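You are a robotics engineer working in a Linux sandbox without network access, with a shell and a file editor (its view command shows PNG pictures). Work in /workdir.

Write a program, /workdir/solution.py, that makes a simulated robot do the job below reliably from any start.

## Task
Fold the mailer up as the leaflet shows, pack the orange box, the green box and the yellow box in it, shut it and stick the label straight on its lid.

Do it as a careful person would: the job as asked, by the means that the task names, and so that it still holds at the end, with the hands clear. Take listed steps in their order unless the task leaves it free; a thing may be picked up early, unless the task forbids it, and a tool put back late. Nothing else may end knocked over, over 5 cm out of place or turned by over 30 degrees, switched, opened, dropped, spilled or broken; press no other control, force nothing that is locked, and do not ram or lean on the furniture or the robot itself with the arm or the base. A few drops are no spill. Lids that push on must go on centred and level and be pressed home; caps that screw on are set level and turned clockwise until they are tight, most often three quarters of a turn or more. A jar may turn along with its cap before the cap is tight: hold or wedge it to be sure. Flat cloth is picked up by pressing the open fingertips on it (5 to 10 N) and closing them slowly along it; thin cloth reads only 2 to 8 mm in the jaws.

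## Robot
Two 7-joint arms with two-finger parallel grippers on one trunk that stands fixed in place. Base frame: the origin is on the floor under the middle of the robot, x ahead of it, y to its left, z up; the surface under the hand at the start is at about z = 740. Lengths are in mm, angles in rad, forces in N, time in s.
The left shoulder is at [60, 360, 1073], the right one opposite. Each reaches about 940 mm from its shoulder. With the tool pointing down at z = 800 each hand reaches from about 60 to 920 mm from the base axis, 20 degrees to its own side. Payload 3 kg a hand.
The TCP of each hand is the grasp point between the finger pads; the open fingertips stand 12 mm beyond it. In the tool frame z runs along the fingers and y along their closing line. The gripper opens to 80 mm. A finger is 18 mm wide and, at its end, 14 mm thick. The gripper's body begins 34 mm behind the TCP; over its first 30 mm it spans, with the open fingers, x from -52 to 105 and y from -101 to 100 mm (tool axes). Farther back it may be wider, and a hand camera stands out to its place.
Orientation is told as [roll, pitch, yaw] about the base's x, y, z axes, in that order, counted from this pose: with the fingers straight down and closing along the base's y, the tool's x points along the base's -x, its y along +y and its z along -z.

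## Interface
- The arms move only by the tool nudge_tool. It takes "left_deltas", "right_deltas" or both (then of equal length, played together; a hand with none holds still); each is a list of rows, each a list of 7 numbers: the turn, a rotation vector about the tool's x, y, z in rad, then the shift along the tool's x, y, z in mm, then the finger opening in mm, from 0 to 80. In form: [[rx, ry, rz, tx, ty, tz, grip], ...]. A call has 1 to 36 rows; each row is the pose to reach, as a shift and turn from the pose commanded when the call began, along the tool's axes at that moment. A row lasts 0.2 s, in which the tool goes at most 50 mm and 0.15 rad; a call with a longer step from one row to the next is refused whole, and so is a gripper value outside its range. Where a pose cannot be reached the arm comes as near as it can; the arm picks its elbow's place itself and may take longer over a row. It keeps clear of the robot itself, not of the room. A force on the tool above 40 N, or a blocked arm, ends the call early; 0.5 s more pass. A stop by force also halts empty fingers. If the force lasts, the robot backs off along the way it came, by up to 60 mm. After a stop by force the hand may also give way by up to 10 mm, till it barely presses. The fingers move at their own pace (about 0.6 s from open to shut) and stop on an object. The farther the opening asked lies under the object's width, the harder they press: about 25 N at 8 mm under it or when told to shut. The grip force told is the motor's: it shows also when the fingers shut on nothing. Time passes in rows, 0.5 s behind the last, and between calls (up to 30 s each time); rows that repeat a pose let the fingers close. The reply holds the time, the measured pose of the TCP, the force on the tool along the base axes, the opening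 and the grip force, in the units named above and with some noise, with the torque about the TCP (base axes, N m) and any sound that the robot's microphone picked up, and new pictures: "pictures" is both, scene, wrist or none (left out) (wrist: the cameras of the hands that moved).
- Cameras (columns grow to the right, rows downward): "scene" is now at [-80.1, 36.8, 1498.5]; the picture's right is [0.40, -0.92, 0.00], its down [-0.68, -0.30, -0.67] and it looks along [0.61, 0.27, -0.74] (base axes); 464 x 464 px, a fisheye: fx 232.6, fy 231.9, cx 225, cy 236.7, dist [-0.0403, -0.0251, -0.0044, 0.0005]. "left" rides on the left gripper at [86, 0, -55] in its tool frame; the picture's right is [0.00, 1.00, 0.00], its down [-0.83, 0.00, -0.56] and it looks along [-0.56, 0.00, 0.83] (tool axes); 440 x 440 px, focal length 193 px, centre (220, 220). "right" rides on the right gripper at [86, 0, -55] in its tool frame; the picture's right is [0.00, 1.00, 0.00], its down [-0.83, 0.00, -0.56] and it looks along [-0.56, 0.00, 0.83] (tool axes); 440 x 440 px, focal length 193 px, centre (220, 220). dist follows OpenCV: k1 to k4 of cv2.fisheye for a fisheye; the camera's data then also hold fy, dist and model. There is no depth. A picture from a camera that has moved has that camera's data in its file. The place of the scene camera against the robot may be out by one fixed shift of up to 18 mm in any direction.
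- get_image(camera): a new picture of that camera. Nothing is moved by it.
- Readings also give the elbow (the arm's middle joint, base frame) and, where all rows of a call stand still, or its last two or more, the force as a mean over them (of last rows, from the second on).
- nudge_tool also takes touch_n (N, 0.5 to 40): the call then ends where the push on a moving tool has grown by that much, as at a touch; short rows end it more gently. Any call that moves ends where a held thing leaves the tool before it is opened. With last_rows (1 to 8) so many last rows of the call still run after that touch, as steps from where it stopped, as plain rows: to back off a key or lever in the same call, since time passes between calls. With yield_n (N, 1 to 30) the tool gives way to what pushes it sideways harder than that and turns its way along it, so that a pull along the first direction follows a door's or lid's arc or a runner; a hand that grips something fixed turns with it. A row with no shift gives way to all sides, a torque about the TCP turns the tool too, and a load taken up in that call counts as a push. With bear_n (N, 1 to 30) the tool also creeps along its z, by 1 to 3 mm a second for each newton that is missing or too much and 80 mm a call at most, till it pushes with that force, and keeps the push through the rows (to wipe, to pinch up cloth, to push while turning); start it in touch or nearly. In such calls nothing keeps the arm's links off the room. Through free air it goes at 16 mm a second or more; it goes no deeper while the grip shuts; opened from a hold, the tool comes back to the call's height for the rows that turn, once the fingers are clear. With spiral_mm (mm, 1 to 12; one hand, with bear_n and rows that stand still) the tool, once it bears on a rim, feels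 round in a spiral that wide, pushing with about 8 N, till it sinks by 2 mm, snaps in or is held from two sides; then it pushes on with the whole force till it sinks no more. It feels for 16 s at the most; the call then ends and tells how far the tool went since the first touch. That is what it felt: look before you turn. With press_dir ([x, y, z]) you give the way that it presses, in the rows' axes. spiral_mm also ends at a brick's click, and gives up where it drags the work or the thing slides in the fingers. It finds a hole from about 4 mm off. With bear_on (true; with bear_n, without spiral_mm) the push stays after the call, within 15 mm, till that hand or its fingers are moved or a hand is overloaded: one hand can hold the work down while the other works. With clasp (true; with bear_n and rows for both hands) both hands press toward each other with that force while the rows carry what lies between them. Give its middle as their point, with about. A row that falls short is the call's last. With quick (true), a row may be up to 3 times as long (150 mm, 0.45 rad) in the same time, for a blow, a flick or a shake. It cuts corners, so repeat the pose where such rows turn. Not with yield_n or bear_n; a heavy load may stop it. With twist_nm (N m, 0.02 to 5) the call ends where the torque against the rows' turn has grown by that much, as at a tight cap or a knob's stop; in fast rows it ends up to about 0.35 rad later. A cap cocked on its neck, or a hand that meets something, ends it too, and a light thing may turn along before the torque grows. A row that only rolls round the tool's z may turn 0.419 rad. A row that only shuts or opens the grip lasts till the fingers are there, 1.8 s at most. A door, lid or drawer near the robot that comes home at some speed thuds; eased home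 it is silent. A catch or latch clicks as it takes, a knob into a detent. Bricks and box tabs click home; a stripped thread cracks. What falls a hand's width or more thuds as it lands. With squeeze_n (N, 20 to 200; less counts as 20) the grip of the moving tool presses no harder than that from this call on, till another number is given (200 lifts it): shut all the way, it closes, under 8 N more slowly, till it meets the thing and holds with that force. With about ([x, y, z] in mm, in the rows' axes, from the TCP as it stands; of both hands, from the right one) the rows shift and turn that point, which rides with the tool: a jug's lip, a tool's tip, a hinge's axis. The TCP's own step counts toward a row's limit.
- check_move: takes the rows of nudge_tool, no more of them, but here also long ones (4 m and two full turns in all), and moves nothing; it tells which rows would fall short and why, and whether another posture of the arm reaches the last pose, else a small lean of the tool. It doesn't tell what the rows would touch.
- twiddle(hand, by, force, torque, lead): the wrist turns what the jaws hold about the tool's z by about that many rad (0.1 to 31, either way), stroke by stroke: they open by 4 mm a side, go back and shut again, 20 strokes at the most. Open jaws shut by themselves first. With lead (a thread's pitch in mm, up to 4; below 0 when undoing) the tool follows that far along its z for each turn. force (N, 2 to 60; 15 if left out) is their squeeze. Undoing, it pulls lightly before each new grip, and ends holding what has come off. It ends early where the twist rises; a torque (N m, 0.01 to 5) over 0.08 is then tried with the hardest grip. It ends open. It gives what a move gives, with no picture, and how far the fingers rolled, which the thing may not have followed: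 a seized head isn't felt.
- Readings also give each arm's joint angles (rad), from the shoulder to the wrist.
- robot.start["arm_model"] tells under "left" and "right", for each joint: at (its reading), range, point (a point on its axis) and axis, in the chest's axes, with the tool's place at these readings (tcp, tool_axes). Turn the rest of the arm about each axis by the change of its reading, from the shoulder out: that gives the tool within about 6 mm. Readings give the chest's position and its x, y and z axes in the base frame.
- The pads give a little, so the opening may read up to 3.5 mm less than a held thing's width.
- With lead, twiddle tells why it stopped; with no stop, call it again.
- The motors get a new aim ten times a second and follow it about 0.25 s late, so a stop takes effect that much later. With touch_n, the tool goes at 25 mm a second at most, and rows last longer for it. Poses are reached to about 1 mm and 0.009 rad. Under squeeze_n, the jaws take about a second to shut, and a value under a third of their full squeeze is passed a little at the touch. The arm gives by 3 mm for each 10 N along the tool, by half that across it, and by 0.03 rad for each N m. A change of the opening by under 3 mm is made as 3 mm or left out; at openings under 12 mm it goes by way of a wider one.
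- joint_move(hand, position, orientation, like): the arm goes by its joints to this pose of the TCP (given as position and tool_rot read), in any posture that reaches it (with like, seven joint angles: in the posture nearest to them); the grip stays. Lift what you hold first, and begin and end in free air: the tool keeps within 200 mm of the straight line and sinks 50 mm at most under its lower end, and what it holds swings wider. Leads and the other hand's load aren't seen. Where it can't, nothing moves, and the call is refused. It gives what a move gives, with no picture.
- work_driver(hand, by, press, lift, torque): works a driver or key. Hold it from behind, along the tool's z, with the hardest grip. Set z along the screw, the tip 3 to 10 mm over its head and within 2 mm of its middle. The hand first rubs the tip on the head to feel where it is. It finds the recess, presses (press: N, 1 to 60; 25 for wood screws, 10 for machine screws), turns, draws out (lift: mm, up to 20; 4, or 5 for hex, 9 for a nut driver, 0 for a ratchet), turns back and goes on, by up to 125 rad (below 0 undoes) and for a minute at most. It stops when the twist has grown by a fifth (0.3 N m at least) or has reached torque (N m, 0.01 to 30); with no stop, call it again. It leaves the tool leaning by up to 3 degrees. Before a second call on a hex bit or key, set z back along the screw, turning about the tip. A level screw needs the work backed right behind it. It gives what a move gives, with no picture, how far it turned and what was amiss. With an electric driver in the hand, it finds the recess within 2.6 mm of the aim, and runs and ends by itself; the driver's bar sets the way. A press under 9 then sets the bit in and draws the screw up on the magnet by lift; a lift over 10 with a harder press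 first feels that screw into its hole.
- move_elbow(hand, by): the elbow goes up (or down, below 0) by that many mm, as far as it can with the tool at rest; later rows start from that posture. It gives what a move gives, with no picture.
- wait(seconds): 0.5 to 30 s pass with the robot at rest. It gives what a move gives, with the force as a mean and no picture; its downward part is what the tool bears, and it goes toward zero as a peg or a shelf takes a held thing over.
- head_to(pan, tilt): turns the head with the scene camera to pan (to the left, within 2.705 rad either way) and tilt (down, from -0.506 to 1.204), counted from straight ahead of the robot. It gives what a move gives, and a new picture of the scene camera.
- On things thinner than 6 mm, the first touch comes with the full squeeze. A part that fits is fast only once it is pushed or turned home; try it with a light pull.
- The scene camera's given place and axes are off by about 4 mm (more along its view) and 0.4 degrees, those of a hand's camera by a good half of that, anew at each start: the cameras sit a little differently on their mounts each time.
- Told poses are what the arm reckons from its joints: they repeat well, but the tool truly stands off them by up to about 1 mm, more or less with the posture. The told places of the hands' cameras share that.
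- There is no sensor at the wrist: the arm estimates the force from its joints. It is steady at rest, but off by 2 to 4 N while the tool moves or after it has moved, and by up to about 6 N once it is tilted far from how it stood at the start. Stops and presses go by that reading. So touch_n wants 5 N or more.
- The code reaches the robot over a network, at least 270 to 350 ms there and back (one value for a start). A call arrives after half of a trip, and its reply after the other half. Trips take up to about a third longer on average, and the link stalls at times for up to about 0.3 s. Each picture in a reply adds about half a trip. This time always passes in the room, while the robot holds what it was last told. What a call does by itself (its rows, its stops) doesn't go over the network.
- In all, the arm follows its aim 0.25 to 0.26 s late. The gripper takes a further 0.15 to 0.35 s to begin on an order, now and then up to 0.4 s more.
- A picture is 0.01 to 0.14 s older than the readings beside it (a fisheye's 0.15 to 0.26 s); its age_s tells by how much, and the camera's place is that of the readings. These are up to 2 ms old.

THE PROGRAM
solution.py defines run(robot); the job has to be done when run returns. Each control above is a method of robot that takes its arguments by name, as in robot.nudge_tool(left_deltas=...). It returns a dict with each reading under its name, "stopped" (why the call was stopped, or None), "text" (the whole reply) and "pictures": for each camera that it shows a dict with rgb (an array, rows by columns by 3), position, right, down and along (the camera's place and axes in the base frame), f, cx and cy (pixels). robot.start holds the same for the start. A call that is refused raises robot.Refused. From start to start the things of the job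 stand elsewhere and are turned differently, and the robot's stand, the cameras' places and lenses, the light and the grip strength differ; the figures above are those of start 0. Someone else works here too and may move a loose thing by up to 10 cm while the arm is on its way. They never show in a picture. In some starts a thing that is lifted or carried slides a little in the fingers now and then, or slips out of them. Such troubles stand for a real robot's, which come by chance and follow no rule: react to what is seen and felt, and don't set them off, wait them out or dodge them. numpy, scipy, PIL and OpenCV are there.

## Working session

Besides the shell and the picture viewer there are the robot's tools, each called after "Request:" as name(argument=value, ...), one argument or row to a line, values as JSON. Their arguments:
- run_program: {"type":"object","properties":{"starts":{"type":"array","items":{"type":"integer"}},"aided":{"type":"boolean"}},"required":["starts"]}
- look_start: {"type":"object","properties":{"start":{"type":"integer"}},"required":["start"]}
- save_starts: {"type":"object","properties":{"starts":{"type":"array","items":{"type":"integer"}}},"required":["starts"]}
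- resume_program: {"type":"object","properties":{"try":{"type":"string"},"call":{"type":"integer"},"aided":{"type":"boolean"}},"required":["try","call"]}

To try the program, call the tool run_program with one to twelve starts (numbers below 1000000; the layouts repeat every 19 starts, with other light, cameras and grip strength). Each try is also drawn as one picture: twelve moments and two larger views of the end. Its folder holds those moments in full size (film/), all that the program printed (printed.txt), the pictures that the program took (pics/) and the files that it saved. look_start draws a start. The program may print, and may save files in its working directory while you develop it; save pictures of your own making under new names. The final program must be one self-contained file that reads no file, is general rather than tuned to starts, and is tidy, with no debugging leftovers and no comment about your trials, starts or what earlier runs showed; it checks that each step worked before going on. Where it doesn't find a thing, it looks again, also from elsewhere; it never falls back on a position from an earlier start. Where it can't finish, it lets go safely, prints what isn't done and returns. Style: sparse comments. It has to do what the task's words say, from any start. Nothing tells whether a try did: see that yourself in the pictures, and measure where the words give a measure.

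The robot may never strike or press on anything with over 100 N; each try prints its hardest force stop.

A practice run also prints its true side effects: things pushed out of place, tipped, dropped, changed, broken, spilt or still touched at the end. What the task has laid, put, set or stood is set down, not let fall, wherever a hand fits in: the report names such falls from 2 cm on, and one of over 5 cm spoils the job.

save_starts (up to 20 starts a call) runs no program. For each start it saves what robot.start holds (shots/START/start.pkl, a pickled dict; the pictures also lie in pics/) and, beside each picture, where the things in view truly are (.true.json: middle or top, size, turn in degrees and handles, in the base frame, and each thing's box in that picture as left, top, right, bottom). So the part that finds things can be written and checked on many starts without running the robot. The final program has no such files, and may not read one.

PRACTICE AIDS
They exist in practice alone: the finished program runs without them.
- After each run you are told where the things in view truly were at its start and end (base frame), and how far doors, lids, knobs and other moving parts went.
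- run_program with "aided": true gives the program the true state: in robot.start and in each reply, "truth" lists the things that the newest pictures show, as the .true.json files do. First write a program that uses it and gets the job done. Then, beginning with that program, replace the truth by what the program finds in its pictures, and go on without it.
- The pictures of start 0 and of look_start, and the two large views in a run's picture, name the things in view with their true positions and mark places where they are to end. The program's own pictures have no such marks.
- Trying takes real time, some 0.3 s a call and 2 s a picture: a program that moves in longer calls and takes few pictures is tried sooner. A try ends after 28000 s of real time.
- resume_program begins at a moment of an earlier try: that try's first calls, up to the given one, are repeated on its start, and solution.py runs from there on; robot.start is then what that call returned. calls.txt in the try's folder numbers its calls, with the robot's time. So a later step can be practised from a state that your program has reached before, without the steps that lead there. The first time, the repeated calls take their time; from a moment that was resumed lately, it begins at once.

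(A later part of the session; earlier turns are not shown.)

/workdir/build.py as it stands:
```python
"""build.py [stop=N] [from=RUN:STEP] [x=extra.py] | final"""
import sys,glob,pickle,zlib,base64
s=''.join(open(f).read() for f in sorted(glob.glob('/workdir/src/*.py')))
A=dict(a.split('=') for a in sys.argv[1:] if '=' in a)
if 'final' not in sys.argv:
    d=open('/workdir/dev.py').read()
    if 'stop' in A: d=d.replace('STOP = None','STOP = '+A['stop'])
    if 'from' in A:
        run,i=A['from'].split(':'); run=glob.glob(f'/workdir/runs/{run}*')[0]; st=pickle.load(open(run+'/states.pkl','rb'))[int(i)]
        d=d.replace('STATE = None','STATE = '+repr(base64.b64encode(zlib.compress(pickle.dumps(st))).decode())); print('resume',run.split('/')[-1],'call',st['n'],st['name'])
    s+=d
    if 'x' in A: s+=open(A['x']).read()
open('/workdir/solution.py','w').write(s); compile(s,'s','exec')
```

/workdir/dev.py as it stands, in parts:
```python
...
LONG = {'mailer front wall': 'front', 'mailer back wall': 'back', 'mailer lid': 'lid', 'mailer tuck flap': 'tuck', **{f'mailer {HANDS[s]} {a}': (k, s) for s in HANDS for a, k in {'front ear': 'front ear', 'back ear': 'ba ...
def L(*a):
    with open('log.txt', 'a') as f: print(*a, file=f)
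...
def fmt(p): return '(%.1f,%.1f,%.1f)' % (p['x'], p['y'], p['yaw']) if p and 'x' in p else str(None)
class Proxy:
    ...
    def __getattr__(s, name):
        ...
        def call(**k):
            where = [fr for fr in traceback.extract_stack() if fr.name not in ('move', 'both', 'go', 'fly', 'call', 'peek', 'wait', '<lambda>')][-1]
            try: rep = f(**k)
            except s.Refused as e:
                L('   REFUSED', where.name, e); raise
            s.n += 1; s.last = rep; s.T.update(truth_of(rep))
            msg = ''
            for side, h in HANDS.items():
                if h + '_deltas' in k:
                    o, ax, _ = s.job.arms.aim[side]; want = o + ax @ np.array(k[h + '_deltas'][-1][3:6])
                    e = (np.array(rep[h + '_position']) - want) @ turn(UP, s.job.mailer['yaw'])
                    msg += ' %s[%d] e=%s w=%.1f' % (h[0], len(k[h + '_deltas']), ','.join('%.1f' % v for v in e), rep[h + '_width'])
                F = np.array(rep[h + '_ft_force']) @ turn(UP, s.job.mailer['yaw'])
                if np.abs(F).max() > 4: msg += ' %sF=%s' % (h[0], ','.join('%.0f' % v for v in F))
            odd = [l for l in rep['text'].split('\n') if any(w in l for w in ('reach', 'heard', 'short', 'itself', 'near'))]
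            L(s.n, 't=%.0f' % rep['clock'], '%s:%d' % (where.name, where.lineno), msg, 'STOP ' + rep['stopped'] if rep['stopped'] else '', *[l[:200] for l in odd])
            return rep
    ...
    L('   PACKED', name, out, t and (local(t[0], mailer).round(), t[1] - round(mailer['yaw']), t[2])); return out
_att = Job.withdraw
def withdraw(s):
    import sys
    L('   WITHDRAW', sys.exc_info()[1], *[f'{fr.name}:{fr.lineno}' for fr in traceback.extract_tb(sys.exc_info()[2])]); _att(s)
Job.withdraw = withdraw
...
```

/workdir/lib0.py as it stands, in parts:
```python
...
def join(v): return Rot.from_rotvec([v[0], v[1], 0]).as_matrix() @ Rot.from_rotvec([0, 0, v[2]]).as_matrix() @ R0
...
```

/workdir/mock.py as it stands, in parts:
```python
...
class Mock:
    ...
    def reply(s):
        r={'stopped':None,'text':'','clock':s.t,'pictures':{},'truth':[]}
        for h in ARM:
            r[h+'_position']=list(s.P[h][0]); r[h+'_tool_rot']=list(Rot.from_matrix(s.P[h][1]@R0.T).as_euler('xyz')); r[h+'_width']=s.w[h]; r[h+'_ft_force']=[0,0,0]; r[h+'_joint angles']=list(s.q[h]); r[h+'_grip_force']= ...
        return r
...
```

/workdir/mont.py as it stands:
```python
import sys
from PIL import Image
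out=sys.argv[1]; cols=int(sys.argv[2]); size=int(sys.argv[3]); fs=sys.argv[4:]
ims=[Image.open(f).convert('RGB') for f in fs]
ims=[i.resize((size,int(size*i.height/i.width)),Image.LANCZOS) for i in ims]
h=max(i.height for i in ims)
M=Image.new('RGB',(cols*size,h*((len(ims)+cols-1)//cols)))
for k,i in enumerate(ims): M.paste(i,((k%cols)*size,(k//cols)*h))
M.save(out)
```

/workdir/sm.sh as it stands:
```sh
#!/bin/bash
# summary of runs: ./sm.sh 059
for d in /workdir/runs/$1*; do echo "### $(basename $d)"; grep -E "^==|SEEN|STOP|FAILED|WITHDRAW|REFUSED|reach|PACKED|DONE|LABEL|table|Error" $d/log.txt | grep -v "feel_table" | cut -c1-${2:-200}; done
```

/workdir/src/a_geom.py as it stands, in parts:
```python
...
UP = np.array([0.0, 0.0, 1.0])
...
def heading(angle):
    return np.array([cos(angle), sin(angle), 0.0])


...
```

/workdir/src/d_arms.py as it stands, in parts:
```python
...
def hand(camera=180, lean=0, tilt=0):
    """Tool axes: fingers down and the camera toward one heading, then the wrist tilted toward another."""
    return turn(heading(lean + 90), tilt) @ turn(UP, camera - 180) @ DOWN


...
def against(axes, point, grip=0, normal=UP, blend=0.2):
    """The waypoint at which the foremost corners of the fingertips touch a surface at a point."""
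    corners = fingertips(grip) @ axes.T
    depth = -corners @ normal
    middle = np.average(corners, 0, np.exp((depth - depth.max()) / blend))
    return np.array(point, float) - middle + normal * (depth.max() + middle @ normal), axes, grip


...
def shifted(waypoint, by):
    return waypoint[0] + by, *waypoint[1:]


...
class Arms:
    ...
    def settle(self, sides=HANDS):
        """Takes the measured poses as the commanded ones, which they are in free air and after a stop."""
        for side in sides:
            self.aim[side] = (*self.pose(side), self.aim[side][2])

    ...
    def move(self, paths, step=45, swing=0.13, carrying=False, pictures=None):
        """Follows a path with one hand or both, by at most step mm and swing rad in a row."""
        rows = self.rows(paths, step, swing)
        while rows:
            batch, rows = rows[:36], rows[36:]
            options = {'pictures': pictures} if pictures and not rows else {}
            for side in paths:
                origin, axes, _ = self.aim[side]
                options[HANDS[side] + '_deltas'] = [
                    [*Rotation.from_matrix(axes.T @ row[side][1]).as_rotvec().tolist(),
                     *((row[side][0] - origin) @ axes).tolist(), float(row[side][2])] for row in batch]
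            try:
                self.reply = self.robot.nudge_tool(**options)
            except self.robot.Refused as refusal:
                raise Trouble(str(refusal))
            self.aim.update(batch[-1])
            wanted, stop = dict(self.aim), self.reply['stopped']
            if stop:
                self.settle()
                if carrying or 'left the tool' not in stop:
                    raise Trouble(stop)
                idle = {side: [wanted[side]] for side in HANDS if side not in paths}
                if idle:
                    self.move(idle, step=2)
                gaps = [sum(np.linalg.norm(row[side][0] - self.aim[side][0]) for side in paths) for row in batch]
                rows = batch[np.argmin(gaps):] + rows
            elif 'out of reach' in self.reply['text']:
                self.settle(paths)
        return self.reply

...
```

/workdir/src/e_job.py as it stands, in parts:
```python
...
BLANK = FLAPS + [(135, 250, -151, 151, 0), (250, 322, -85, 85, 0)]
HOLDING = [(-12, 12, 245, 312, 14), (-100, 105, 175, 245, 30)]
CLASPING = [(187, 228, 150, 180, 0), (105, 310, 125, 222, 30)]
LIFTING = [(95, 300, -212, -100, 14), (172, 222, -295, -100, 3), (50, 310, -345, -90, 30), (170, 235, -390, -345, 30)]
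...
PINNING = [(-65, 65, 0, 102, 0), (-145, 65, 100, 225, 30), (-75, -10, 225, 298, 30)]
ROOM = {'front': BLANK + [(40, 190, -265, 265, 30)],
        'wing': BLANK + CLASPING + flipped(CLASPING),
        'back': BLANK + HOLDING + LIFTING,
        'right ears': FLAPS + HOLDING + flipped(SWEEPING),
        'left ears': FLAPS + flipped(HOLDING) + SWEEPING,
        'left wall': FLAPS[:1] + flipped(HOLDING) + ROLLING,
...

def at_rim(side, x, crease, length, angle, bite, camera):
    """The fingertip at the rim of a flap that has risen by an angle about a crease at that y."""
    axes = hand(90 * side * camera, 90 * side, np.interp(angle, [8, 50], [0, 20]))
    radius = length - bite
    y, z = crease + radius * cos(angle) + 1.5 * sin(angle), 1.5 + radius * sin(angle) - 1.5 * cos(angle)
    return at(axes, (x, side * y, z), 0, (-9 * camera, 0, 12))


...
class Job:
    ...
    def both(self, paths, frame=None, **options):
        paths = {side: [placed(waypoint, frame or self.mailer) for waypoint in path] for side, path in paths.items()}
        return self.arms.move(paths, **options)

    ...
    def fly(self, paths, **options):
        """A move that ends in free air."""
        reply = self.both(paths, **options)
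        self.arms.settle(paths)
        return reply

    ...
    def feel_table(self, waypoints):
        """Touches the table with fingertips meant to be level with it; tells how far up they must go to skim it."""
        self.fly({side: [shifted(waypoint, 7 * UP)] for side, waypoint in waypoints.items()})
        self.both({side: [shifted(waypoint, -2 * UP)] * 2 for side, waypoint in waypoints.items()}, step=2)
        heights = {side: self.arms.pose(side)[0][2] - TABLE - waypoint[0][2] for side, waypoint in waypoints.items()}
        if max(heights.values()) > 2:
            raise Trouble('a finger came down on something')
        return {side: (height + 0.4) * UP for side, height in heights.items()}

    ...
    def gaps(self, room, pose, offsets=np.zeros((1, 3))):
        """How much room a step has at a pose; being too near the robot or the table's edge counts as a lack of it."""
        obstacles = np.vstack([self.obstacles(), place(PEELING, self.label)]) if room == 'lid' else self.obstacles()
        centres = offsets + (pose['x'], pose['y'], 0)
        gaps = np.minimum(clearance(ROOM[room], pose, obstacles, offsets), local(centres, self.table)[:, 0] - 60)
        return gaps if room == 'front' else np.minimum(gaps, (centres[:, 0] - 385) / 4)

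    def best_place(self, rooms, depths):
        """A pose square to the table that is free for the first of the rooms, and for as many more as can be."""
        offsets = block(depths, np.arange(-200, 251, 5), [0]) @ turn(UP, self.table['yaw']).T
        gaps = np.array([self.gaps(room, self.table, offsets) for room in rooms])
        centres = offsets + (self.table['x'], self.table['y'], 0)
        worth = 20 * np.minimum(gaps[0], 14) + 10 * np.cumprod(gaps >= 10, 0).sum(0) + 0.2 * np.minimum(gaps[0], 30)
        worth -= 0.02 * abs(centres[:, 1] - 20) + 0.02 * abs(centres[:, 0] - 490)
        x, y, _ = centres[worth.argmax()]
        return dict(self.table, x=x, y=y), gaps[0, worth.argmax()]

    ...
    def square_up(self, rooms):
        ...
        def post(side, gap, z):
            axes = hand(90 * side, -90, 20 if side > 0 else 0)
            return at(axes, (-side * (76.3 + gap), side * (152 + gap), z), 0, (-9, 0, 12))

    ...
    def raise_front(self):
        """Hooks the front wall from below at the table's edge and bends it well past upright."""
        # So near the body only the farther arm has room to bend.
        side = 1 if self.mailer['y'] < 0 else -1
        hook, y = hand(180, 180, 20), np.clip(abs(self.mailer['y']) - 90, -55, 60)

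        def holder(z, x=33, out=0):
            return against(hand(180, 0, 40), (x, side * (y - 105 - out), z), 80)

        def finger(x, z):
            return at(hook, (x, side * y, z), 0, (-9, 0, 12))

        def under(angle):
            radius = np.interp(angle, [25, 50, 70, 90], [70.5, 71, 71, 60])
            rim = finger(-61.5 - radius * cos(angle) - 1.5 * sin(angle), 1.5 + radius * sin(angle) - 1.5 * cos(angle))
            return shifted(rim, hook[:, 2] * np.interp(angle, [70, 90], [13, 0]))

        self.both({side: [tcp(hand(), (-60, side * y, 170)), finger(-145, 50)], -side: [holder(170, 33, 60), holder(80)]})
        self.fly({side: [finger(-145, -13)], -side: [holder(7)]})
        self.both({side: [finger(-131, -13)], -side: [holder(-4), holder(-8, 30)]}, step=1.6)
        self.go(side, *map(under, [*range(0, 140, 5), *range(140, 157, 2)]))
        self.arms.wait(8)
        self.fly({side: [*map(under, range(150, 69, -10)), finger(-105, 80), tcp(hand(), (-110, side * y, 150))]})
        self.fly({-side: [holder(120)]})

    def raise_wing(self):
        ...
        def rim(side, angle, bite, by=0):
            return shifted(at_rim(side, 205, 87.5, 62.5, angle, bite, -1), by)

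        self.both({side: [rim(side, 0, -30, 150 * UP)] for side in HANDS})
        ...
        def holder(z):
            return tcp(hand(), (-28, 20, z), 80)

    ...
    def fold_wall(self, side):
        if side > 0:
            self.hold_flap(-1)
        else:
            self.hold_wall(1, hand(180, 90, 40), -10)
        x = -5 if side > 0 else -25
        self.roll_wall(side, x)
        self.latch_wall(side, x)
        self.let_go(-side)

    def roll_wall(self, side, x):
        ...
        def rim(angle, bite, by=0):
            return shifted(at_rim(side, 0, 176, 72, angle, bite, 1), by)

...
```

```bash
cd /workdir && python3 - <<'E'
s=open('src/e_job.py').read()
def rep(a,b,n=1):
    global s
    assert s.count(a)>=1,a
    s=s.replace(a,b)
rep("'front': BLANK + [(40, 190, -265, 265, 30)],","'front': BLANK,")
rep("side = 1 if self.mailer['y'] < 0 else -1\n        hook, y = hand(180, 180, 20), np.clip(abs(self.mailer['y']) - 90, -55, 60)","side = 1 if self.mailer['y'] < 30 else -1\n        hook, y = hand(180, 180, 20), np.clip(-side * self.mailer['y'] - 90, -55, 60)")
rep("abs(centres[:, 1] - 20)","abs(centres[:, 1])")
rep("[holder(-4), holder(-8, 30)]","[holder(-3), holder(-6.5, 30)]")
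rep('''        self.fly({side: [shifted(waypoint, 7 * UP)] for side, waypoint in waypoints.items()})
        self.both({side: [shifted(waypoint, -2 * UP)] * 2 for side, waypoint in waypoints.items()}, step=2)
''','''        self.fly({side: [shifted(waypoint, 12 * UP), shifted(waypoint, 4 * UP)] for side, waypoint in waypoints.items()})
        self.both({side: [shifted(waypoint, -1.8 * UP)] * 2 for side, waypoint in waypoints.items()}, step=0.7)
''')
rep('''def at_rim(side, x, crease, length, angle, bite, camera):''','''def at_rim(side, x, crease, length, angle, bite):''')
rep("axes = hand(90 * side * camera, 90 * side, np.interp","axes = hand(90 * side, 90 * side, np.interp")
rep("0, (-9 * camera, 0, 12))","0, (-9, 0, 12))")
rep("at_rim(side, 0, 176, 72, angle, bite, 1)","at_rim(side, 0, 176, 72, angle, bite)")
rep('''            return shifted(at_rim(side, 205, 87.5, 62.5, angle, bite, -1), by)
''','''            if side > 0:
                return shifted(against(hand(-115), (205, 150 - bite, 0), 0, heading(90)), by)
            return shifted(at_rim(side, 205, 87.5, 62.5, angle, bite), by)
''')
rep("CLASPING = [(187, 228, 150, 180, 0), (105, 310, 125, 222, 30)]","CLASPING = [(187, 228, 150, 185, 0), (105, 310, 125, 238, 30)]")
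open('src/e_job.py','w').write(s)
s=open('src/d_arms.py').read()
rep('''            wanted, stop = dict(self.aim), self.reply['stopped']
''','''            wanted = dict(self.aim)
            stop = self.reply['stopped'] or 'out of reach' in self.reply['text'] and 'a pose is out of reach'
''')
rep('''            elif 'out of reach' in self.reply['text']:
                self.settle(paths)
''','')
open('src/d_arms.py','w').write(s)
s=open('dev.py').read()
rep('''                F = np.array''','''                q = np.array(rep[h + '_joint angles']); mg = np.minimum(q - QR[0], QR[1] - q)
                if h + '_deltas' in k and (mg.min() < 0.15 or where.name == 'overview'): msg += ' %sq=%s' % (h[0], ','.join('%.1f' % v for v in q))
                F = np.array''')
rep("def L(*a)","QR = np.array([[-2.86, -1.73, -2.86, 0.1, -2.86, -0.58, -3.65], [2.86, 1.73, 2.86, 3.04, 2.86, 3.12, 2.08]])\ndef L(*a)")
rep("_att = Job.withdraw","""_bp = Job.best_place
def best_place(s, rooms, depths):
    g, gap = _bp(s, rooms, depths); L('   ROOM', rooms[0], 'now %.0f' % s.gaps(rooms[0], s.mailer)[0], 'best', fmt(g), '%.0f' % gap); return g, gap
Job.best_place = best_place
_att = Job.withdraw""")
rep("'STOP ' + rep['stopped']","'STOP ' + rep['stopped'][:90]")
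rep("L('   WITHDRAW', sys.exc_info()[1],","L('   WITHDRAW', str(sys.exc_info()[1])[:60],")
open('dev.py','w').write(s)
E
sed -i 's/SEEN|STOP/SEEN|ROOM|STOP/' sm.sh; python3 build.py stop=12
```

```text
(no output)
```

Request:
run_program(
  starts=[0,9,17,2],
  aided=true,
)

```text
start 0: the program ran to its end; ended at 440 s after 111 calls; force stops 2, the hardest at 40 N; side effects: none; picture: runs/060_start0/film.png
truly, at the start (base frame, mm): mailer middle [523.0, 65.0, 741.0], turned -95.0 degrees; orange box middle [584.0, -273.0, 756.0], turned -84.0 degrees; mailer inside top [527.0, 64.0, 743.0], turned -95.0 degrees; green box middle [668.0, -269.0, 756.0], turned -91.0 degrees; yellow box middle [752.0, -264.0, 756.0], turned -85.0 degrees; label middle [661.0, 444.0, 815.0], turned -91.0 degrees; mailer left back ear middle [629.0, 179.0, 741.0], turned to 0.0 degrees (shut 90.0, open 0.0); mailer left outer wall middle [534.0, 199.0, 741.0], turned to 0.0 degrees (shut 90.0, open 0.0); mailer left wall top middle [537.0, 239.0, 741.0], turned to 0.0 degrees (shut 90.0, open 0.0); mailer left inner wall middle [540.0, 278.0, 741.0], turned to 0.0 degrees (shut 90.0, open 0.0); mailer left lid wing middle [726.0, 163.0, 741.0], turned to 0.0 degrees (shut 90.0, open 0.0); mailer right inner wall middle [506.0, -149.0, 741.0], turned to 0.0 degrees (shut 90.0, open 0.0); mailer back wall middle [621.0, 57.0, 741.0], turned to -0.0 degrees (shut 90.0, open 0.0); service kit board middle [669.0, -268.0, 744.0], turned -87.0 degrees; mailer left front ear middle [437.0, 195.0, 741.0], turned to -0.0 degrees (shut 90.0, open 0.0); mailer right wall top middle [509.0, -110.0, 741.0], turned to 0.0 degrees (shut 90.0, open 0.0)
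truly, at the end (base frame, mm): mailer middle [486.0, 47.0, 741.0], turned -93.0 degrees; orange box middle [584.0, -273.0, 756.0], turned -84.0 degrees; mailer inside top [490.0, 47.0, 743.0], turned -93.0 degrees; green box middle [668.0, -269.0, 756.0], turned -91.0 degrees; yellow box middle [752.0, -264.0, 756.0], turned -85.0 degrees; label middle [661.0, 444.0, 815.0], turned -91.0 degrees; mailer right lid wing middle [540.0, -67.0, 875.0], turned to 31.1 degrees (shut 90.0, open 0.0); mailer left lid wing middle [566.0, 157.0, 874.0], turned to 1.7 degrees (shut 90.0, open 0.0); mailer tuck flap middle [568.0, 42.0, 966.0], turned to -1.1 degrees (shut 90.0, open 0.0); mailer lid middle [560.0, 43.0, 874.0], turned to 1.4 degrees (shut 90.0, open 0.0); mailer right back ear middle [518.0, -51.0, 779.0], turned to 87.5 degrees (shut 90.0, open 0.0); mailer left back ear middle [530.0, 145.0, 779.0], turned to 79.2 degrees (shut 90.0, open 0.0); mailer left front ear middle [459.0, 145.0, 776.0], turned to 88.1 degrees (shut 90.0, open 0.0); mailer right front ear middle [447.0, -48.0, 776.0], turned to 84.6 degrees (shut 90.0, open 0.0); mailer left inner wall middle [499.0, 261.0, 742.0], turned to 0.5 degrees (shut 90.0, open 0.0); mailer right inner wall middle [474.0, -167.0, 741.0], turned to 0.8 degrees (shut 90.0, open 0.0)
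truly, parts that move: mailer left back ear turns from 90 (shut) to 0 (open) degrees: 0 at the start, -16.5 to 136.1 on the way, 79.2 at the end; mailer left outer wall turns from 90 (shut) to 0 (open) degrees: 0 at the start, -0.7 to 0.3 on the way, -0 at the end; mailer left wall top turns from 90 (shut) to 0 (open) degrees: 0 at the start, -0.9 to 0.3 on the way, -0.4 at the end; mailer left inner wall turns from 90 (shut) to 0 (open) degrees: 0 at the start, 0 to 1 on the way, 0.5 at the end; mailer left lid wing turns from 90 (shut) to 0 (open) degrees: 0 at the start, -10 to 11.7 on the way, 1.7 at the end; mailer right inner wall turns from 90 (shut) to 0 (open) degrees: 0 at the start, 0 to 1.2 on the way, 0.8 at the end; mailer back wall turns from 90 (shut) to 0 (open) degrees: -0 at the start, -0 to 143.5 on the way, 84.1 at the end; mailer left front ear turns from 90 (shut) to 0 (open) degrees: -0 at the start, -46.8 to 152.7 on the way, 88.1 at the end
Stopped in 8 stand the walls upright: it does not look as it should

start 9: the program ran to its end; ended at 199 s after 50 calls; force stops 1, the hardest at 40 N; side effects: none; picture: runs/060_start9/film.png
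truly, at the start (base frame, mm): mailer middle [379.0, -63.0, 741.0], turned -89.0 degrees; orange box middle [602.0, -343.0, 756.0], turned 115.0 degrees; mailer inside top [383.0, -63.0, 743.0], turned -89.0 degrees; green box middle [524.0, -374.0, 756.0], turned 108.0 degrees; yellow box middle [446.0, -405.0, 756.0], turned 114.0 degrees; label middle [501.0, 381.0, 815.0], turned -83.0 degrees; service kit board middle [523.0, -375.0, 744.0], turned 112.0 degrees; mailer left back ear middle [473.0, 62.0, 741.0], turned to 0.0 degrees (shut 90.0, open 0.0); mailer left lid wing middle [571.0, 56.0, 741.0], turned to 0.0 degrees (shut 90.0, open 0.0); mailer back wall middle [477.0, -61.0, 741.0], turned to -0.0 degrees (shut 90.0, open 0.0); mailer left outer wall middle [376.0, 72.0, 741.0], turned to 0.0 degrees (shut 90.0, open 0.0); mailer left wall top middle [376.0, 112.0, 741.0], turned to 0.0 degrees (shut 90.0, open 0.0); mailer lid middle [574.0, -59.0, 741.0], turned to -0.0 degrees (shut 90.0, open 0.0); mailer left inner wall middle [375.0, 151.0, 741.0], turned to 0.0 degrees (shut 90.0, open 0.0); mailer right inner wall middle [383.0, -277.0, 741.0], turned to 0.0 degrees (shut 90.0, open 0.0); mailer right lid wing middle [576.0, -173.0, 741.0], turned to 0.0 degrees (shut 90.0, open 0.0)
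truly, at the end (base frame, mm): mailer middle [515.0, -4.0, 771.0], turned -90.0 degrees; orange box middle [602.0, -343.0, 756.0], turned 115.0 degrees; mailer inside top [520.0, -4.0, 770.0], turned -90.0 degrees; green box middle [524.0, -374.0, 756.0], turned 108.0 degrees; yellow box middle [446.0, -405.0, 756.0], turned 114.0 degrees; label middle [501.0, 381.0, 815.0], turned -83.0 degrees; mailer left front ear middle [469.0, 116.0, 835.0], turned to -21.9 degrees (shut 90.0, open 0.0); mailer right front ear middle [468.0, -125.0, 835.0], turned to -21.9 degrees (shut 90.0, open 0.0); mailer left inner wall middle [517.0, 210.0, 771.0], turned to -0.0 degrees (shut 90.0, open 0.0); mailer right inner wall middle [514.0, -219.0, 771.0], turned to 0.1 degrees (shut 90.0, open 0.0); mailer left wall top middle [516.0, 170.0, 771.0], turned to 0.1 degrees (shut 90.0, open 0.0); mailer right wall top middle [514.0, -179.0, 771.0], turned to -0.1 degrees (shut 90.0, open 0.0); mailer left outer wall middle [516.0, 131.0, 771.0], turned to 0.3 degrees (shut 90.0, open 0.0); mailer right outer wall middle [515.0, -139.0, 771.0], turned to 0.0 degrees (shut 90.0, open 0.0); label feeder middle [527.0, 384.0, 777.0], turned -83.0 degrees; service kit board middle [523.0, -375.0, 744.0], turned 112.0 degrees
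truly, parts that move: mailer left back ear turns from 90 (shut) to 0 (open) degrees: 0 at the start, 0 to 0.5 on the way, 0.4 at the end; mailer left lid wing turns from 90 (shut) to 0 (open) degrees: 0 at the start, 0 to 0.4 on the way, 0.4 at the end; mailer back wall turns from 90 (shut) to 0 (open) degrees: -0 at the start, -0 to 96.9 on the way, 26.4 at the end; mailer left outer wall turns from 90 (shut) to 0 (open) degrees: 0 at the start, 0 to 0.4 on the way, 0.3 at the end; mailer left wall top turns from 90 (shut) to 0 (open) degrees: 0 at the start, 0 to 0.1 on the way, 0.1 at the end; mailer lid turns from 90 (shut) to 0 (open) degrees: -0 at the start, -0.9 to 3.4 on the way, -0.9 at the end; mailer left inner wall turns from 90 (shut) to 0 (open) degrees: 0 at the start, 0 to 0 on the way, -0 at the end; mailer right inner wall turns from 90 (shut) to 0 (open) degrees: 0 at the start, 0 to 0.2 on the way, 0.1 at the end
Stopped in 4 lift the back wall: the mailer cannot be made out

start 17: the program ran to its end; ended at 216 s after 55 calls; force stops 1, the hardest at 40 N; side effects: none; picture: runs/060_start17/film.png
truly, at the start (base frame, mm): mailer middle [444.0, 102.0, 741.0], turned -114.0 degrees; orange box middle [624.0, -317.0, 756.0], turned 86.0 degrees; mailer inside top [448.0, 100.0, 743.0], turned -114.0 degrees; green box middle [540.0, -308.0, 756.0], turned 79.0 degrees; yellow box middle [457.0, -298.0, 756.0], turned 85.0 degrees; label middle [558.0, 428.0, 815.0], turned -85.0 degrees; mailer left inner wall middle [531.0, 298.0, 741.0], turned to 0.0 degrees (shut 90.0, open 0.0); mailer left back ear middle [582.0, 175.0, 741.0], turned to 0.0 degrees (shut 90.0, open 0.0); label feeder middle [584.0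, 431.0, 777.0], turned -85.0 degrees; mailer left wall top middle [515.0, 262.0, 741.0], turned to 0.0 degrees (shut 90.0, open 0.0); mailer left outer wall middle [499.0, 225.0, 741.0], turned to 0.0 degrees (shut 90.0, open 0.0); service kit board middle [539.0, -308.0, 744.0], turned 83.0 degrees; mailer left lid wing middle [668.0, 128.0, 741.0], turned to 0.0 degrees (shut 90.0, open 0.0); mailer left front ear middle [405.0, 253.0, 741.0], turned to -0.0 degrees (shut 90.0, open 0.0); mailer back wall middle [534.0, 62.0, 741.0], turned to -0.0 degrees (shut 90.0, open 0.0); mailer lid middle [622.0, 23.0, 741.0], turned to -0.0 degrees (shut 90.0, open 0.0)
truly, at the end (base frame, mm): mailer middle [475.0, 76.0, 774.0], turned -90.0 degrees; orange box middle [624.0, -317.0, 756.0], turned 86.0 degrees; mailer inside top [479.0, 76.0, 773.0], turned -90.0 degrees; green box middle [540.0, -308.0, 756.0], turned 79.0 degrees; yellow box middle [457.0, -298.0, 756.0], turned 85.0 degrees; label middle [558.0, 428.0, 815.0], turned -85.0 degrees; mailer left front ear middle [429.0, 196.0, 843.0], turned to -27.1 degrees (shut 90.0, open 0.0); mailer right front ear middle [427.0, -43.0, 843.0], turned to -27.1 degrees (shut 90.0, open 0.0); mailer left inner wall middle [477.0, 290.0, 774.0], turned to 0.4 degrees (shut 90.0, open 0.0); mailer right inner wall middle [474.0, -138.0, 774.0], turned to -0.0 degrees (shut 90.0, open 0.0); mailer left wall top middle [476.0, 251.0, 774.0], turned to -0.4 degrees (shut 90.0, open 0.0); mailer right wall top middle [474.0, -99.0, 774.0], turned to 0.0 degrees (shut 90.0, open 0.0); label feeder middle [584.0, 431.0, 777.0], turned -85.0 degrees; mailer left outer wall middle [476.0, 211.0, 774.0], turned to 0.2 degrees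 (shut 90.0, open 0.0); mailer right outer wall middle [474.0, -59.0, 774.0], turned to -0.0 degrees (shut 90.0, open 0.0); service kit board middle [539.0, -308.0, 744.0], turned 83.0 degrees
truly, parts that move: mailer left inner wall turns from 90 (shut) to 0 (open) degrees: 0 at the start, 0 to 0.5 on the way, 0.4 at the end; mailer left back ear turns from 90 (shut) to 0 (open) degrees: 0 at the start, 0 to 0.8 on the way, 0.8 at the end; mailer left wall top turns from 90 (shut) to 0 (open) degrees: 0 at the start, -0.4 to 0 on the way, -0.4 at the end; mailer left outer wall turns from 90 (shut) to 0 (open) degrees: 0 at the start, 0 to 0.3 on the way, 0.2 at the end; mailer left lid wing turns from 90 (shut) to 0 (open) degrees: 0 at the start, 0 to 0.5 on the way, 0.1 at the end; mailer left front ear turns from 90 (shut) to 0 (open) degrees: -0 at the start, -51.3 to -0 on the way, -27.1 at the end; mailer back wall turns from 90 (shut) to 0 (open) degrees: -0 at the start, -0.1 to 100 on the way, 28.9 at the end; mailer lid turns from 90 (shut) to 0 (open) degrees: -0 at the start, -0.7 to 1.9 on the way, -0.7 at the end
Stopped in 4 lift the back wall: the mailer cannot be made out

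start 2: the program ran to its end; ended at 189 s after 48 calls; force stops 0; side effects: none; picture: runs/060_start2/film.png
truly, at the start (base frame, mm): mailer middle [455.0, -37.0, 741.0], turned -91.0 degrees; orange box middle [673.0, -384.0, 756.0], turned 88.0 degrees; mailer inside top [459.0, -37.0, 743.0], turned -91.0 degrees; green box middle [590.0, -376.0, 756.0], turned 81.0 degrees; yellow box middle [506.0, -368.0, 756.0], turned 87.0 degrees; label middle [618.0, 248.0, 815.0], turned -61.0 degrees; mailer right inner wall middle [452.0, -251.0, 741.0], turned to 0.0 degrees (shut 90.0, open 0.0); mailer right wall top middle [453.0, -212.0, 741.0], turned to 0.0 degrees (shut 90.0, open 0.0); mailer right outer wall middle [453.0, -172.0, 741.0], turned to 0.0 degrees (shut 90.0, open 0.0); service kit board middle [589.0, -376.0, 744.0], turned 85.0 degrees; mailer right back ear middle [550.0, -161.0, 741.0], turned to 0.0 degrees (shut 90.0, open 0.0); mailer left front ear middle [360.0, 87.0, 741.0], turned to -0.0 degrees (shut 90.0, open 0.0); mailer left outer wall middle [457.0, 98.0, 741.0], turned to 0.0 degrees (shut 90.0, open 0.0); mailer right front ear middle [357.0, -159.0, 741.0], turned to 0.0 degrees (shut 90.0, open 0.0); mailer front wall middle [357.0, -36.0, 741.0], turned to 0.0 degrees (shut 90.0, open 0.0); mailer left wall top middle [458.0, 138.0, 741.0], turned to 0.0 degrees (shut 90.0, open 0.0)
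truly, at the end (base frame, mm): mailer middle [448.0, -6.0, 773.0], turned -90.0 degrees; orange box middle [673.0, -384.0, 756.0], turned 88.0 degrees; mailer inside top [452.0, -6.0, 772.0], turned -90.0 degrees; green box middle [590.0, -377.0, 756.0], turned 81.0 degrees; yellow box middle [506.0, -370.0, 756.0], turned 87.0 degrees; label middle [618.0, 248.0, 815.0], turned -61.0 degrees; mailer right front ear middle [404.0, -127.0, 839.0], turned to -18.8 degrees (shut 90.0, open 0.0); mailer left front ear middle [405.0, 116.0, 839.0], turned to -18.8 degrees (shut 90.0, open 0.0); mailer left inner wall middle [448.0, 209.0, 773.0], turned to -0.0 degrees (shut 90.0, open 0.0); mailer right inner wall middle [448.0, -220.0, 773.0], turned to -0.1 degrees (shut 90.0, open 0.0); mailer right wall top middle [448.0, -180.0, 773.0], turned to -0.2 degrees (shut 90.0, open 0.0); mailer left wall top middle [448.0, 169.0, 773.0], turned to 0.0 degrees (shut 90.0, open 0.0); label feeder middle [641.0, 260.0, 777.0], turned -61.0 degrees; mailer right outer wall middle [448.0, -141.0, 773.0], turned to 0.1 degrees (shut 90.0, open 0.0); mailer left outer wall middle [448.0, 129.0, 773.0], turned to 0.2 degrees (shut 90.0, open 0.0); mailer right back ear middle [536.0, -128.0, 743.0], turned to 1.2 degrees (shut 90.0, open 0.0)
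truly, parts that move: mailer right inner wall turns from 90 (shut) to 0 (open) degrees: 0 at the start, -0.1 to 0.2 on the way, -0.1 at the end; mailer right wall top turns from 90 (shut) to 0 (open) degrees: 0 at the start, -0.2 to 0 on the way, -0.2 at the end; mailer right outer wall turns from 90 (shut) to 0 (open) degrees: 0 at the start, 0 to 0.3 on the way, 0.1 at the end; mailer right back ear turns from 90 (shut) to 0 (open) degrees: 0 at the start, 0 to 1.4 on the way, 1.2 at the end; mailer left front ear turns from 90 (shut) to 0 (open) degrees: -0 at the start, -39.7 to 0.1 on the way, -18.8 at the end; mailer left outer wall turns from 90 (shut) to 0 (open) degrees: 0 at the start, 0 to 0.4 on the way, 0.2 at the end; mailer right front ear turns from 90 (shut) to 0 (open) degrees: 0 at the start, -39.7 to 0 on the way, -18.8 at the end; mailer front wall turns from 90 (shut) to 0 (open) degrees: 0 at the start, 0 to 151.2 on the way, 89.4 at the end
Stopped in 4 lift the back wall: the mailer cannot be made out
```

```bash
cd /workdir && for s in 9 17 2; do echo "#$s"; sed -n '/== 3/,$p' runs/060_start$s/log.txt | grep -v "make_room" | cut -c1-215 | head -24; done; python3 mont.py v/a.png 3 620 runs/060_start2/film/{07,08,09}*.png runs/060_start17/film/{07,08,09}*.png
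```

```text
#9
== 3 raise a wing call 28
   ROOM wing now -8 best (506.5,-5.0,0.0) 30
33 t=121 overview:718  l[7] e=0.2,0.3,-0.1 w=80.0 lq=1.6,-0.4,-1.3,2.4,-0.3,0.8,-1.1 r[7] e=0.6,0.4,0.6 w=80.0 rq=0.1,-0.1,0.1,2.4,0.3,0.8,-1.5 
   SEEN (507.8,-5.2,-0.2) true (508.0,-5.0,0.0) tilt 0 ov=0.95 F=92/? lFE=-22/-22 rFE=-22/-22 cpu 0.5
34 t=127 raise_wing:857  l[21] e=0.2,0.7,0.2 w=0.0 lq=2.7,-0.7,-2.3,1.7,-0.6,1.0,1.8 r[21] e=-0.1,-0.9,-1.0 w=0.0 
35 t=129 feel_table:685  l[5] e=0.2,0.8,0.5 w=0.0 lq=2.8,-1.1,-2.4,1.6,-0.9,0.9,1.9 r[5] e=-0.7,-0.5,-0.7 w=0.0 
36 t=132 feel_table:686  l[11] e=0.1,1.1,2.4 w=0.0 lq=2.8,-1.1,-2.4,1.6,-0.9,0.9,1.9 lF=-4,2,8 r[11] e=-0.6,-0.2,2.4 w=0.0 rF=-3,-2,4 
37 t=135 raise_wing:859  l[9] e=0.5,4.0,-0.2 w=0.0 lq=2.8,-1.1,-2.4,1.6,-0.9,0.9,1.9 lF=0,7,0 r[9] e=-0.4,-3.9,-0.4 w=0.0 rF=-1,-7,1 
38 t=140 raise_wing:860  r[20] e=-0.5,0.4,0.3 w=0.0 
39 t=143 raise_wing:861  l[9] e=0.7,0.9,-0.3 w=0.0 r[9] e=-0.8,0.3,-0.9 w=0.0 
40 t=148 overview:718  l[24] e=-0.5,-1.0,0.0 w=79.6 lq=1.9,-1.1,-1.4,2.3,-1.0,1.2,-0.6 r[24] e=0.4,-0.9,0.2 w=79.6 rq=0.0,-0.1,0.2,2.4,0.3,0.8,-1.5 
   SEEN (507.8,-5.6,0.1) true (508.0,-5.0,0.0) tilt 0 ov=0.95 F=92/? lFE=-22/-22 rFE=-22/-22 rW=29/? cpu 0.5
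== 4 lift the back wall call 40
   ROOM back now 12 best (506.5,-15.0,0.0) 21
41 t=157 lift_back:873  l[27] e=-0.2,-0.4,0.7 w=79.6 r[27] e=0.3,0.1,1.4 w=0.0 
42 t=159 lift_back:874  l[5] e=-0.3,-1.2,0.3 w=79.6 lq=2.8,-1.1,-2.1,2.1,-1.3,0.9,1.5 r[5] e=0.1,0.3,0.8 w=0.0 
43 t=162 lift_back:875  l[10] e=0.2,-0.8,9.1 w=79.6 lq=2.7,-1.1,-2.1,2.1,-1.4,0.9,1.5 lF=-4,3,22 r[10] e=-0.2,-0.4,0.1 w=0.0 
44 t=166 lift_back:876  lF=-3,3,22 r[14] e=-0.0,-1.2,-0.2 w=0.0 
45 t=172 lift_back:877  lF=-2,3,22 r[27] e=0.7,0.2,1.2 w=0.0 
46 t=176 lift_back:878  lF=-3,3,23 r[13] e=-0.3,-0.0,0.4 w=0.0 
47 t=178 lift_back:879  l[5] e=0.4,0.1,0.4 w=79.6 
48 t=185 overview:718  l[30] e=-0.2,0.1,-0.1 w=79.6 lq=1.9,-1.3,-1.4,2.3,-1.1,1.4,-0.5 r[30] e=0.5,-0.0,-0.2 w=79.6 rq=-0.0,-0.1,0.3,2.4,0.3,0.8,-1.5 
   NOT SEEN span None true (515.0,-4.0,0.0) F=90 lFE=-22 rFE=-22
   NOT SEEN span (250, 350) true (515.0,-4.0,0.0) F=90 lFE=-22 rFE=-22
#17
== 3 raise a wing call 28
   ROOM wing now 5 best (476.3,75.0,0.0) 23
33 t=120 overview:718  l[7] e=-0.2,0.0,-0.3 w=79.5 lq=0.1,-0.2,0.0,2.5,0.3,0.8,-1.6 r[7] e=0.1,1.1,0.5 w=80.0 rq=1.5,-0.2,-1.0,2.4,0.0,0.7,-1.1 
   SEEN (478.0,74.2,-0.5) true (478.0,75.0,0.0) tilt 0 ov=0.96 F=91/? lFE=-27/-27 rFE=-27/-27 cpu 0.5
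34 t=126 raise_wing:857  l[21] e=-0.9,-0.2,0.0 w=0.0 r[21] e=0.3,-0.1,-1.0 w=0.0 
35 t=128 feel_table:685  l[5] e=-0.9,-1.2,0.4 w=0.0 r[5] e=-0.5,1.0,-0.8 w=0.0 
36 t=131 feel_table:686  l[11] e=-0.1,-0.5,2.5 w=0.0 r[11] e=0.1,0.2,2.0 w=0.0 
37 t=134 raise_wing:859  l[9] e=0.5,4.2,-0.4 w=0.0 lF=1,7,1 r[9] e=0.9,-4.1,0.7 w=0.0 rF=-0,-9,-1 
38 t=138 raise_wing:860  lF=1,6,0 r[20] e=1.5,-3.0,2.5 w=0.0 rF=-0,-4,1 
39 t=141 raise_wing:861  l[9] e=-0.4,-0.2,-0.9 w=0.0 r[9] e=-0.4,-0.3,-0.1 w=0.0 
40 t=147 overview:718  l[24] e=-0.1,-0.1,0.2 w=79.8 lq=0.1,-0.2,-0.0,2.5,0.3,0.8,-1.6 r[24] e=-0.2,-0.0,0.3 w=80.0 rq=1.5,-0.2,-1.0,2.4,0.0,0.7,-1.1 
   SEEN (477.1,71.2,-0.7) true (478.0,72.0,-1.0) tilt 0 ov=0.96 F=91/? lFE=-27/-27 rFE=-27/-27 rW=25/? cpu 0.8
== 4 lift the back wall call 40
   ROOM back now 7 best (466.3,75.0,0.0) 20
45 t=164 overview:718  l[7] e=-0.1,1.1,-1.0 w=79.8 lq=0.2,-0.3,-0.0,2.6,0.3,0.8,-1.6 r[7] e=0.1,0.1,-0.3 w=80.0 rq=1.4,-0.2,-1.0,2.4,-0.0,0.7,-1.1 
   SEEN (467.4,75.1,-0.3) true (468.0,76.0,0.0) tilt 0 ov=0.96 F=91/? lFE=-27/-27 rFE=-27/-27 rW=25/? cpu 0.5
46 t=172 lift_back:873  l[27] e=0.7,-0.1,0.1 w=79.8 r[27] e=0.8,-0.4,0.9 w=0.0 
47 t=173 lift_back:874  l[5] e=0.4,0.0,0.1 w=79.8 r[5] e=1.3,0.5,0.9 w=0.0 
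48 t=176 lift_back:875  l[10] e=0.9,-0.3,9.3 w=79.4 lF=-6,2,27 r[10] e=-1.1,-0.6,-0.2 w=0.0 
49 t=180 lift_back:876  lF=-6,2,27 r[14] e=-0.7,-1.3,-0.4 w=0.0 
50 t=186 lift_back:877  lF=-3,2,26 r[27] e=-0.2,-0.5,1.1 w=0.0 rF=5,-1,-2 
51 t=191 lift_back:878  lF=-4,2,26 r[13] e=-0.4,-0.4,-0.1 w=0.0 
52 t=192 lift_back:879  l[5] e=-0.5,0.1,-1.2 w=79.8 
53 t=200 overview:718  l[30] e=0.7,-0.4,0.3 w=79.8 lq=0.1,-0.3,0.0,2.5,0.3,0.8,-1.6 r[30] e=-0.6,-0.6,-0.6 w=79.6 rq=1.4,-0.2,-1.0,2.4,-0.0,0.7,-1.1 
#2
== 3 raise a wing call 21
   ROOM wing now -54 best (516.2,-50.0,0.0) -4
26 t=94 overview:718  l[7] e=-0.6,0.1,0.6 w=79.9 lq=0.9,-0.0,-0.5,2.3,0.2,0.8,-1.4 r[7] e=0.7,-0.4,0.2 w=79.9 rq=0.1,-0.1,0.1,2.4,0.3,0.8,-1.6 
   SEEN (517.2,-49.6,-0.3) true (517.0,-50.0,0.0) tilt 0 ov=0.96 F=91/? lFE=-19/-19 rFE=-19/-19 cpu 0.4
27 t=100 raise_wing:857  l[21] e=0.6,-1.4,-0.2 w=0.0 r[21] e=-1.0,0.3,-1.2 w=0.0 
28 t=102 feel_table:685  l[5] e=0.4,-0.6,-0.1 w=0.0 r[5] e=-0.8,0.1,-0.5 w=0.0 
29 t=105 feel_table:686  l[10] e=0.7,-0.8,2.2 w=0.0 r[10] e=0.4,0.1,1.9 w=0.0 
30 t=108 raise_wing:859  l[9] e=0.7,3.0,0.4 w=0.0 lF=-0,7,0 r[9] e=0.3,-4.1,-0.4 w=0.0 rF=-1,-7,2 
31 t=112 raise_wing:860  r[20] e=0.1,-0.5,-0.4 w=0.0 
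32 t=115 raise_wing:861  l[9] e=-0.2,-0.3,0.3 w=0.0 r[9] e=-0.6,0.0,-1.1 w=0.0 
33 t=120 overview:718  l[24] e=0.1,-0.8,-0.8 w=79.9 lq=0.9,-0.0,-0.6,2.3,0.2,0.8,-1.4 r[24] e=-0.3,-0.9,0.8 w=79.9 rq=-0.0,-0.1,0.2,2.4,0.3,0.8,-1.6 
   SEEN (516.0,-48.4,-0.6) true (516.0,-49.0,-1.0) tilt 0 ov=0.96 F=91/? lFE=-19/-19 rFE=-18/-19 rW=27/? cpu 0.7
== 4 lift the back wall call 33
   ROOM back now -21 best (436.2,-5.0,0.0) 12
38 t=138 overview:718  l[7] e=0.3,-0.1,-1.6 w=79.9 lq=1.1,-0.4,-0.8,2.6,-0.1,0.8,-1.1 r[7] e=1.2,0.2,-0.2 w=79.9 rq=0.1,-0.3,0.3,2.6,0.4,0.8,-1.5 
   SEEN (437.9,-4.5,-0.2) true (438.0,-6.0,0.0) tilt 0 ov=0.96 F=91/? lFE=-19/-19 rFE=-21/-19 rW=27/? cpu 0.4
39 t=146 lift_back:873  l[27] e=-0.0,-0.5,0.7 w=79.9 r[27] e=0.1,0.3,0.5 w=0.0 
40 t=147 lift_back:874  l[5] e=-0.4,-1.0,0.7 w=79.9 r[5] e=-0.0,0.8,0.6 w=0.0 rF=-4,0,1 
41 t=150 lift_back:875  l[10] e=1.0,-0.8,9.1 w=79.9 lF=-6,5,23 r[10] e=-0.4,-0.2,-0.4 w=0.0 rF=-4,-0,1 
42 t=154 lift_back:876  lF=-5,5,23 r[14] e=-0.4,-1.3,0.4 w=0.0 
43 t=160 lift_back:877  lF=-3,5,23 r[27] e=0.3,-0.5,0.2 w=0.0 
44 t=163 lift_back:878  lF=-3,6,23 r[13] e=-1.1,-0.2,0.4 w=0.0 
45 t=165 lift_back:879  l[5] e=-0.1,0.3,-0.2 w=79.9 
46 t=172 overview:718  l[30] e=-0.4,-0.5,0.5 w=79.9 lq=1.1,-0.4,-0.8,2.6,-0.1,0.8,-1.1 r[30] e=1.0,-0.6,-1.1 w=79.9 rq=0.1,-0.3,0.3,2.6,0.4,0.8,-1.5 
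```

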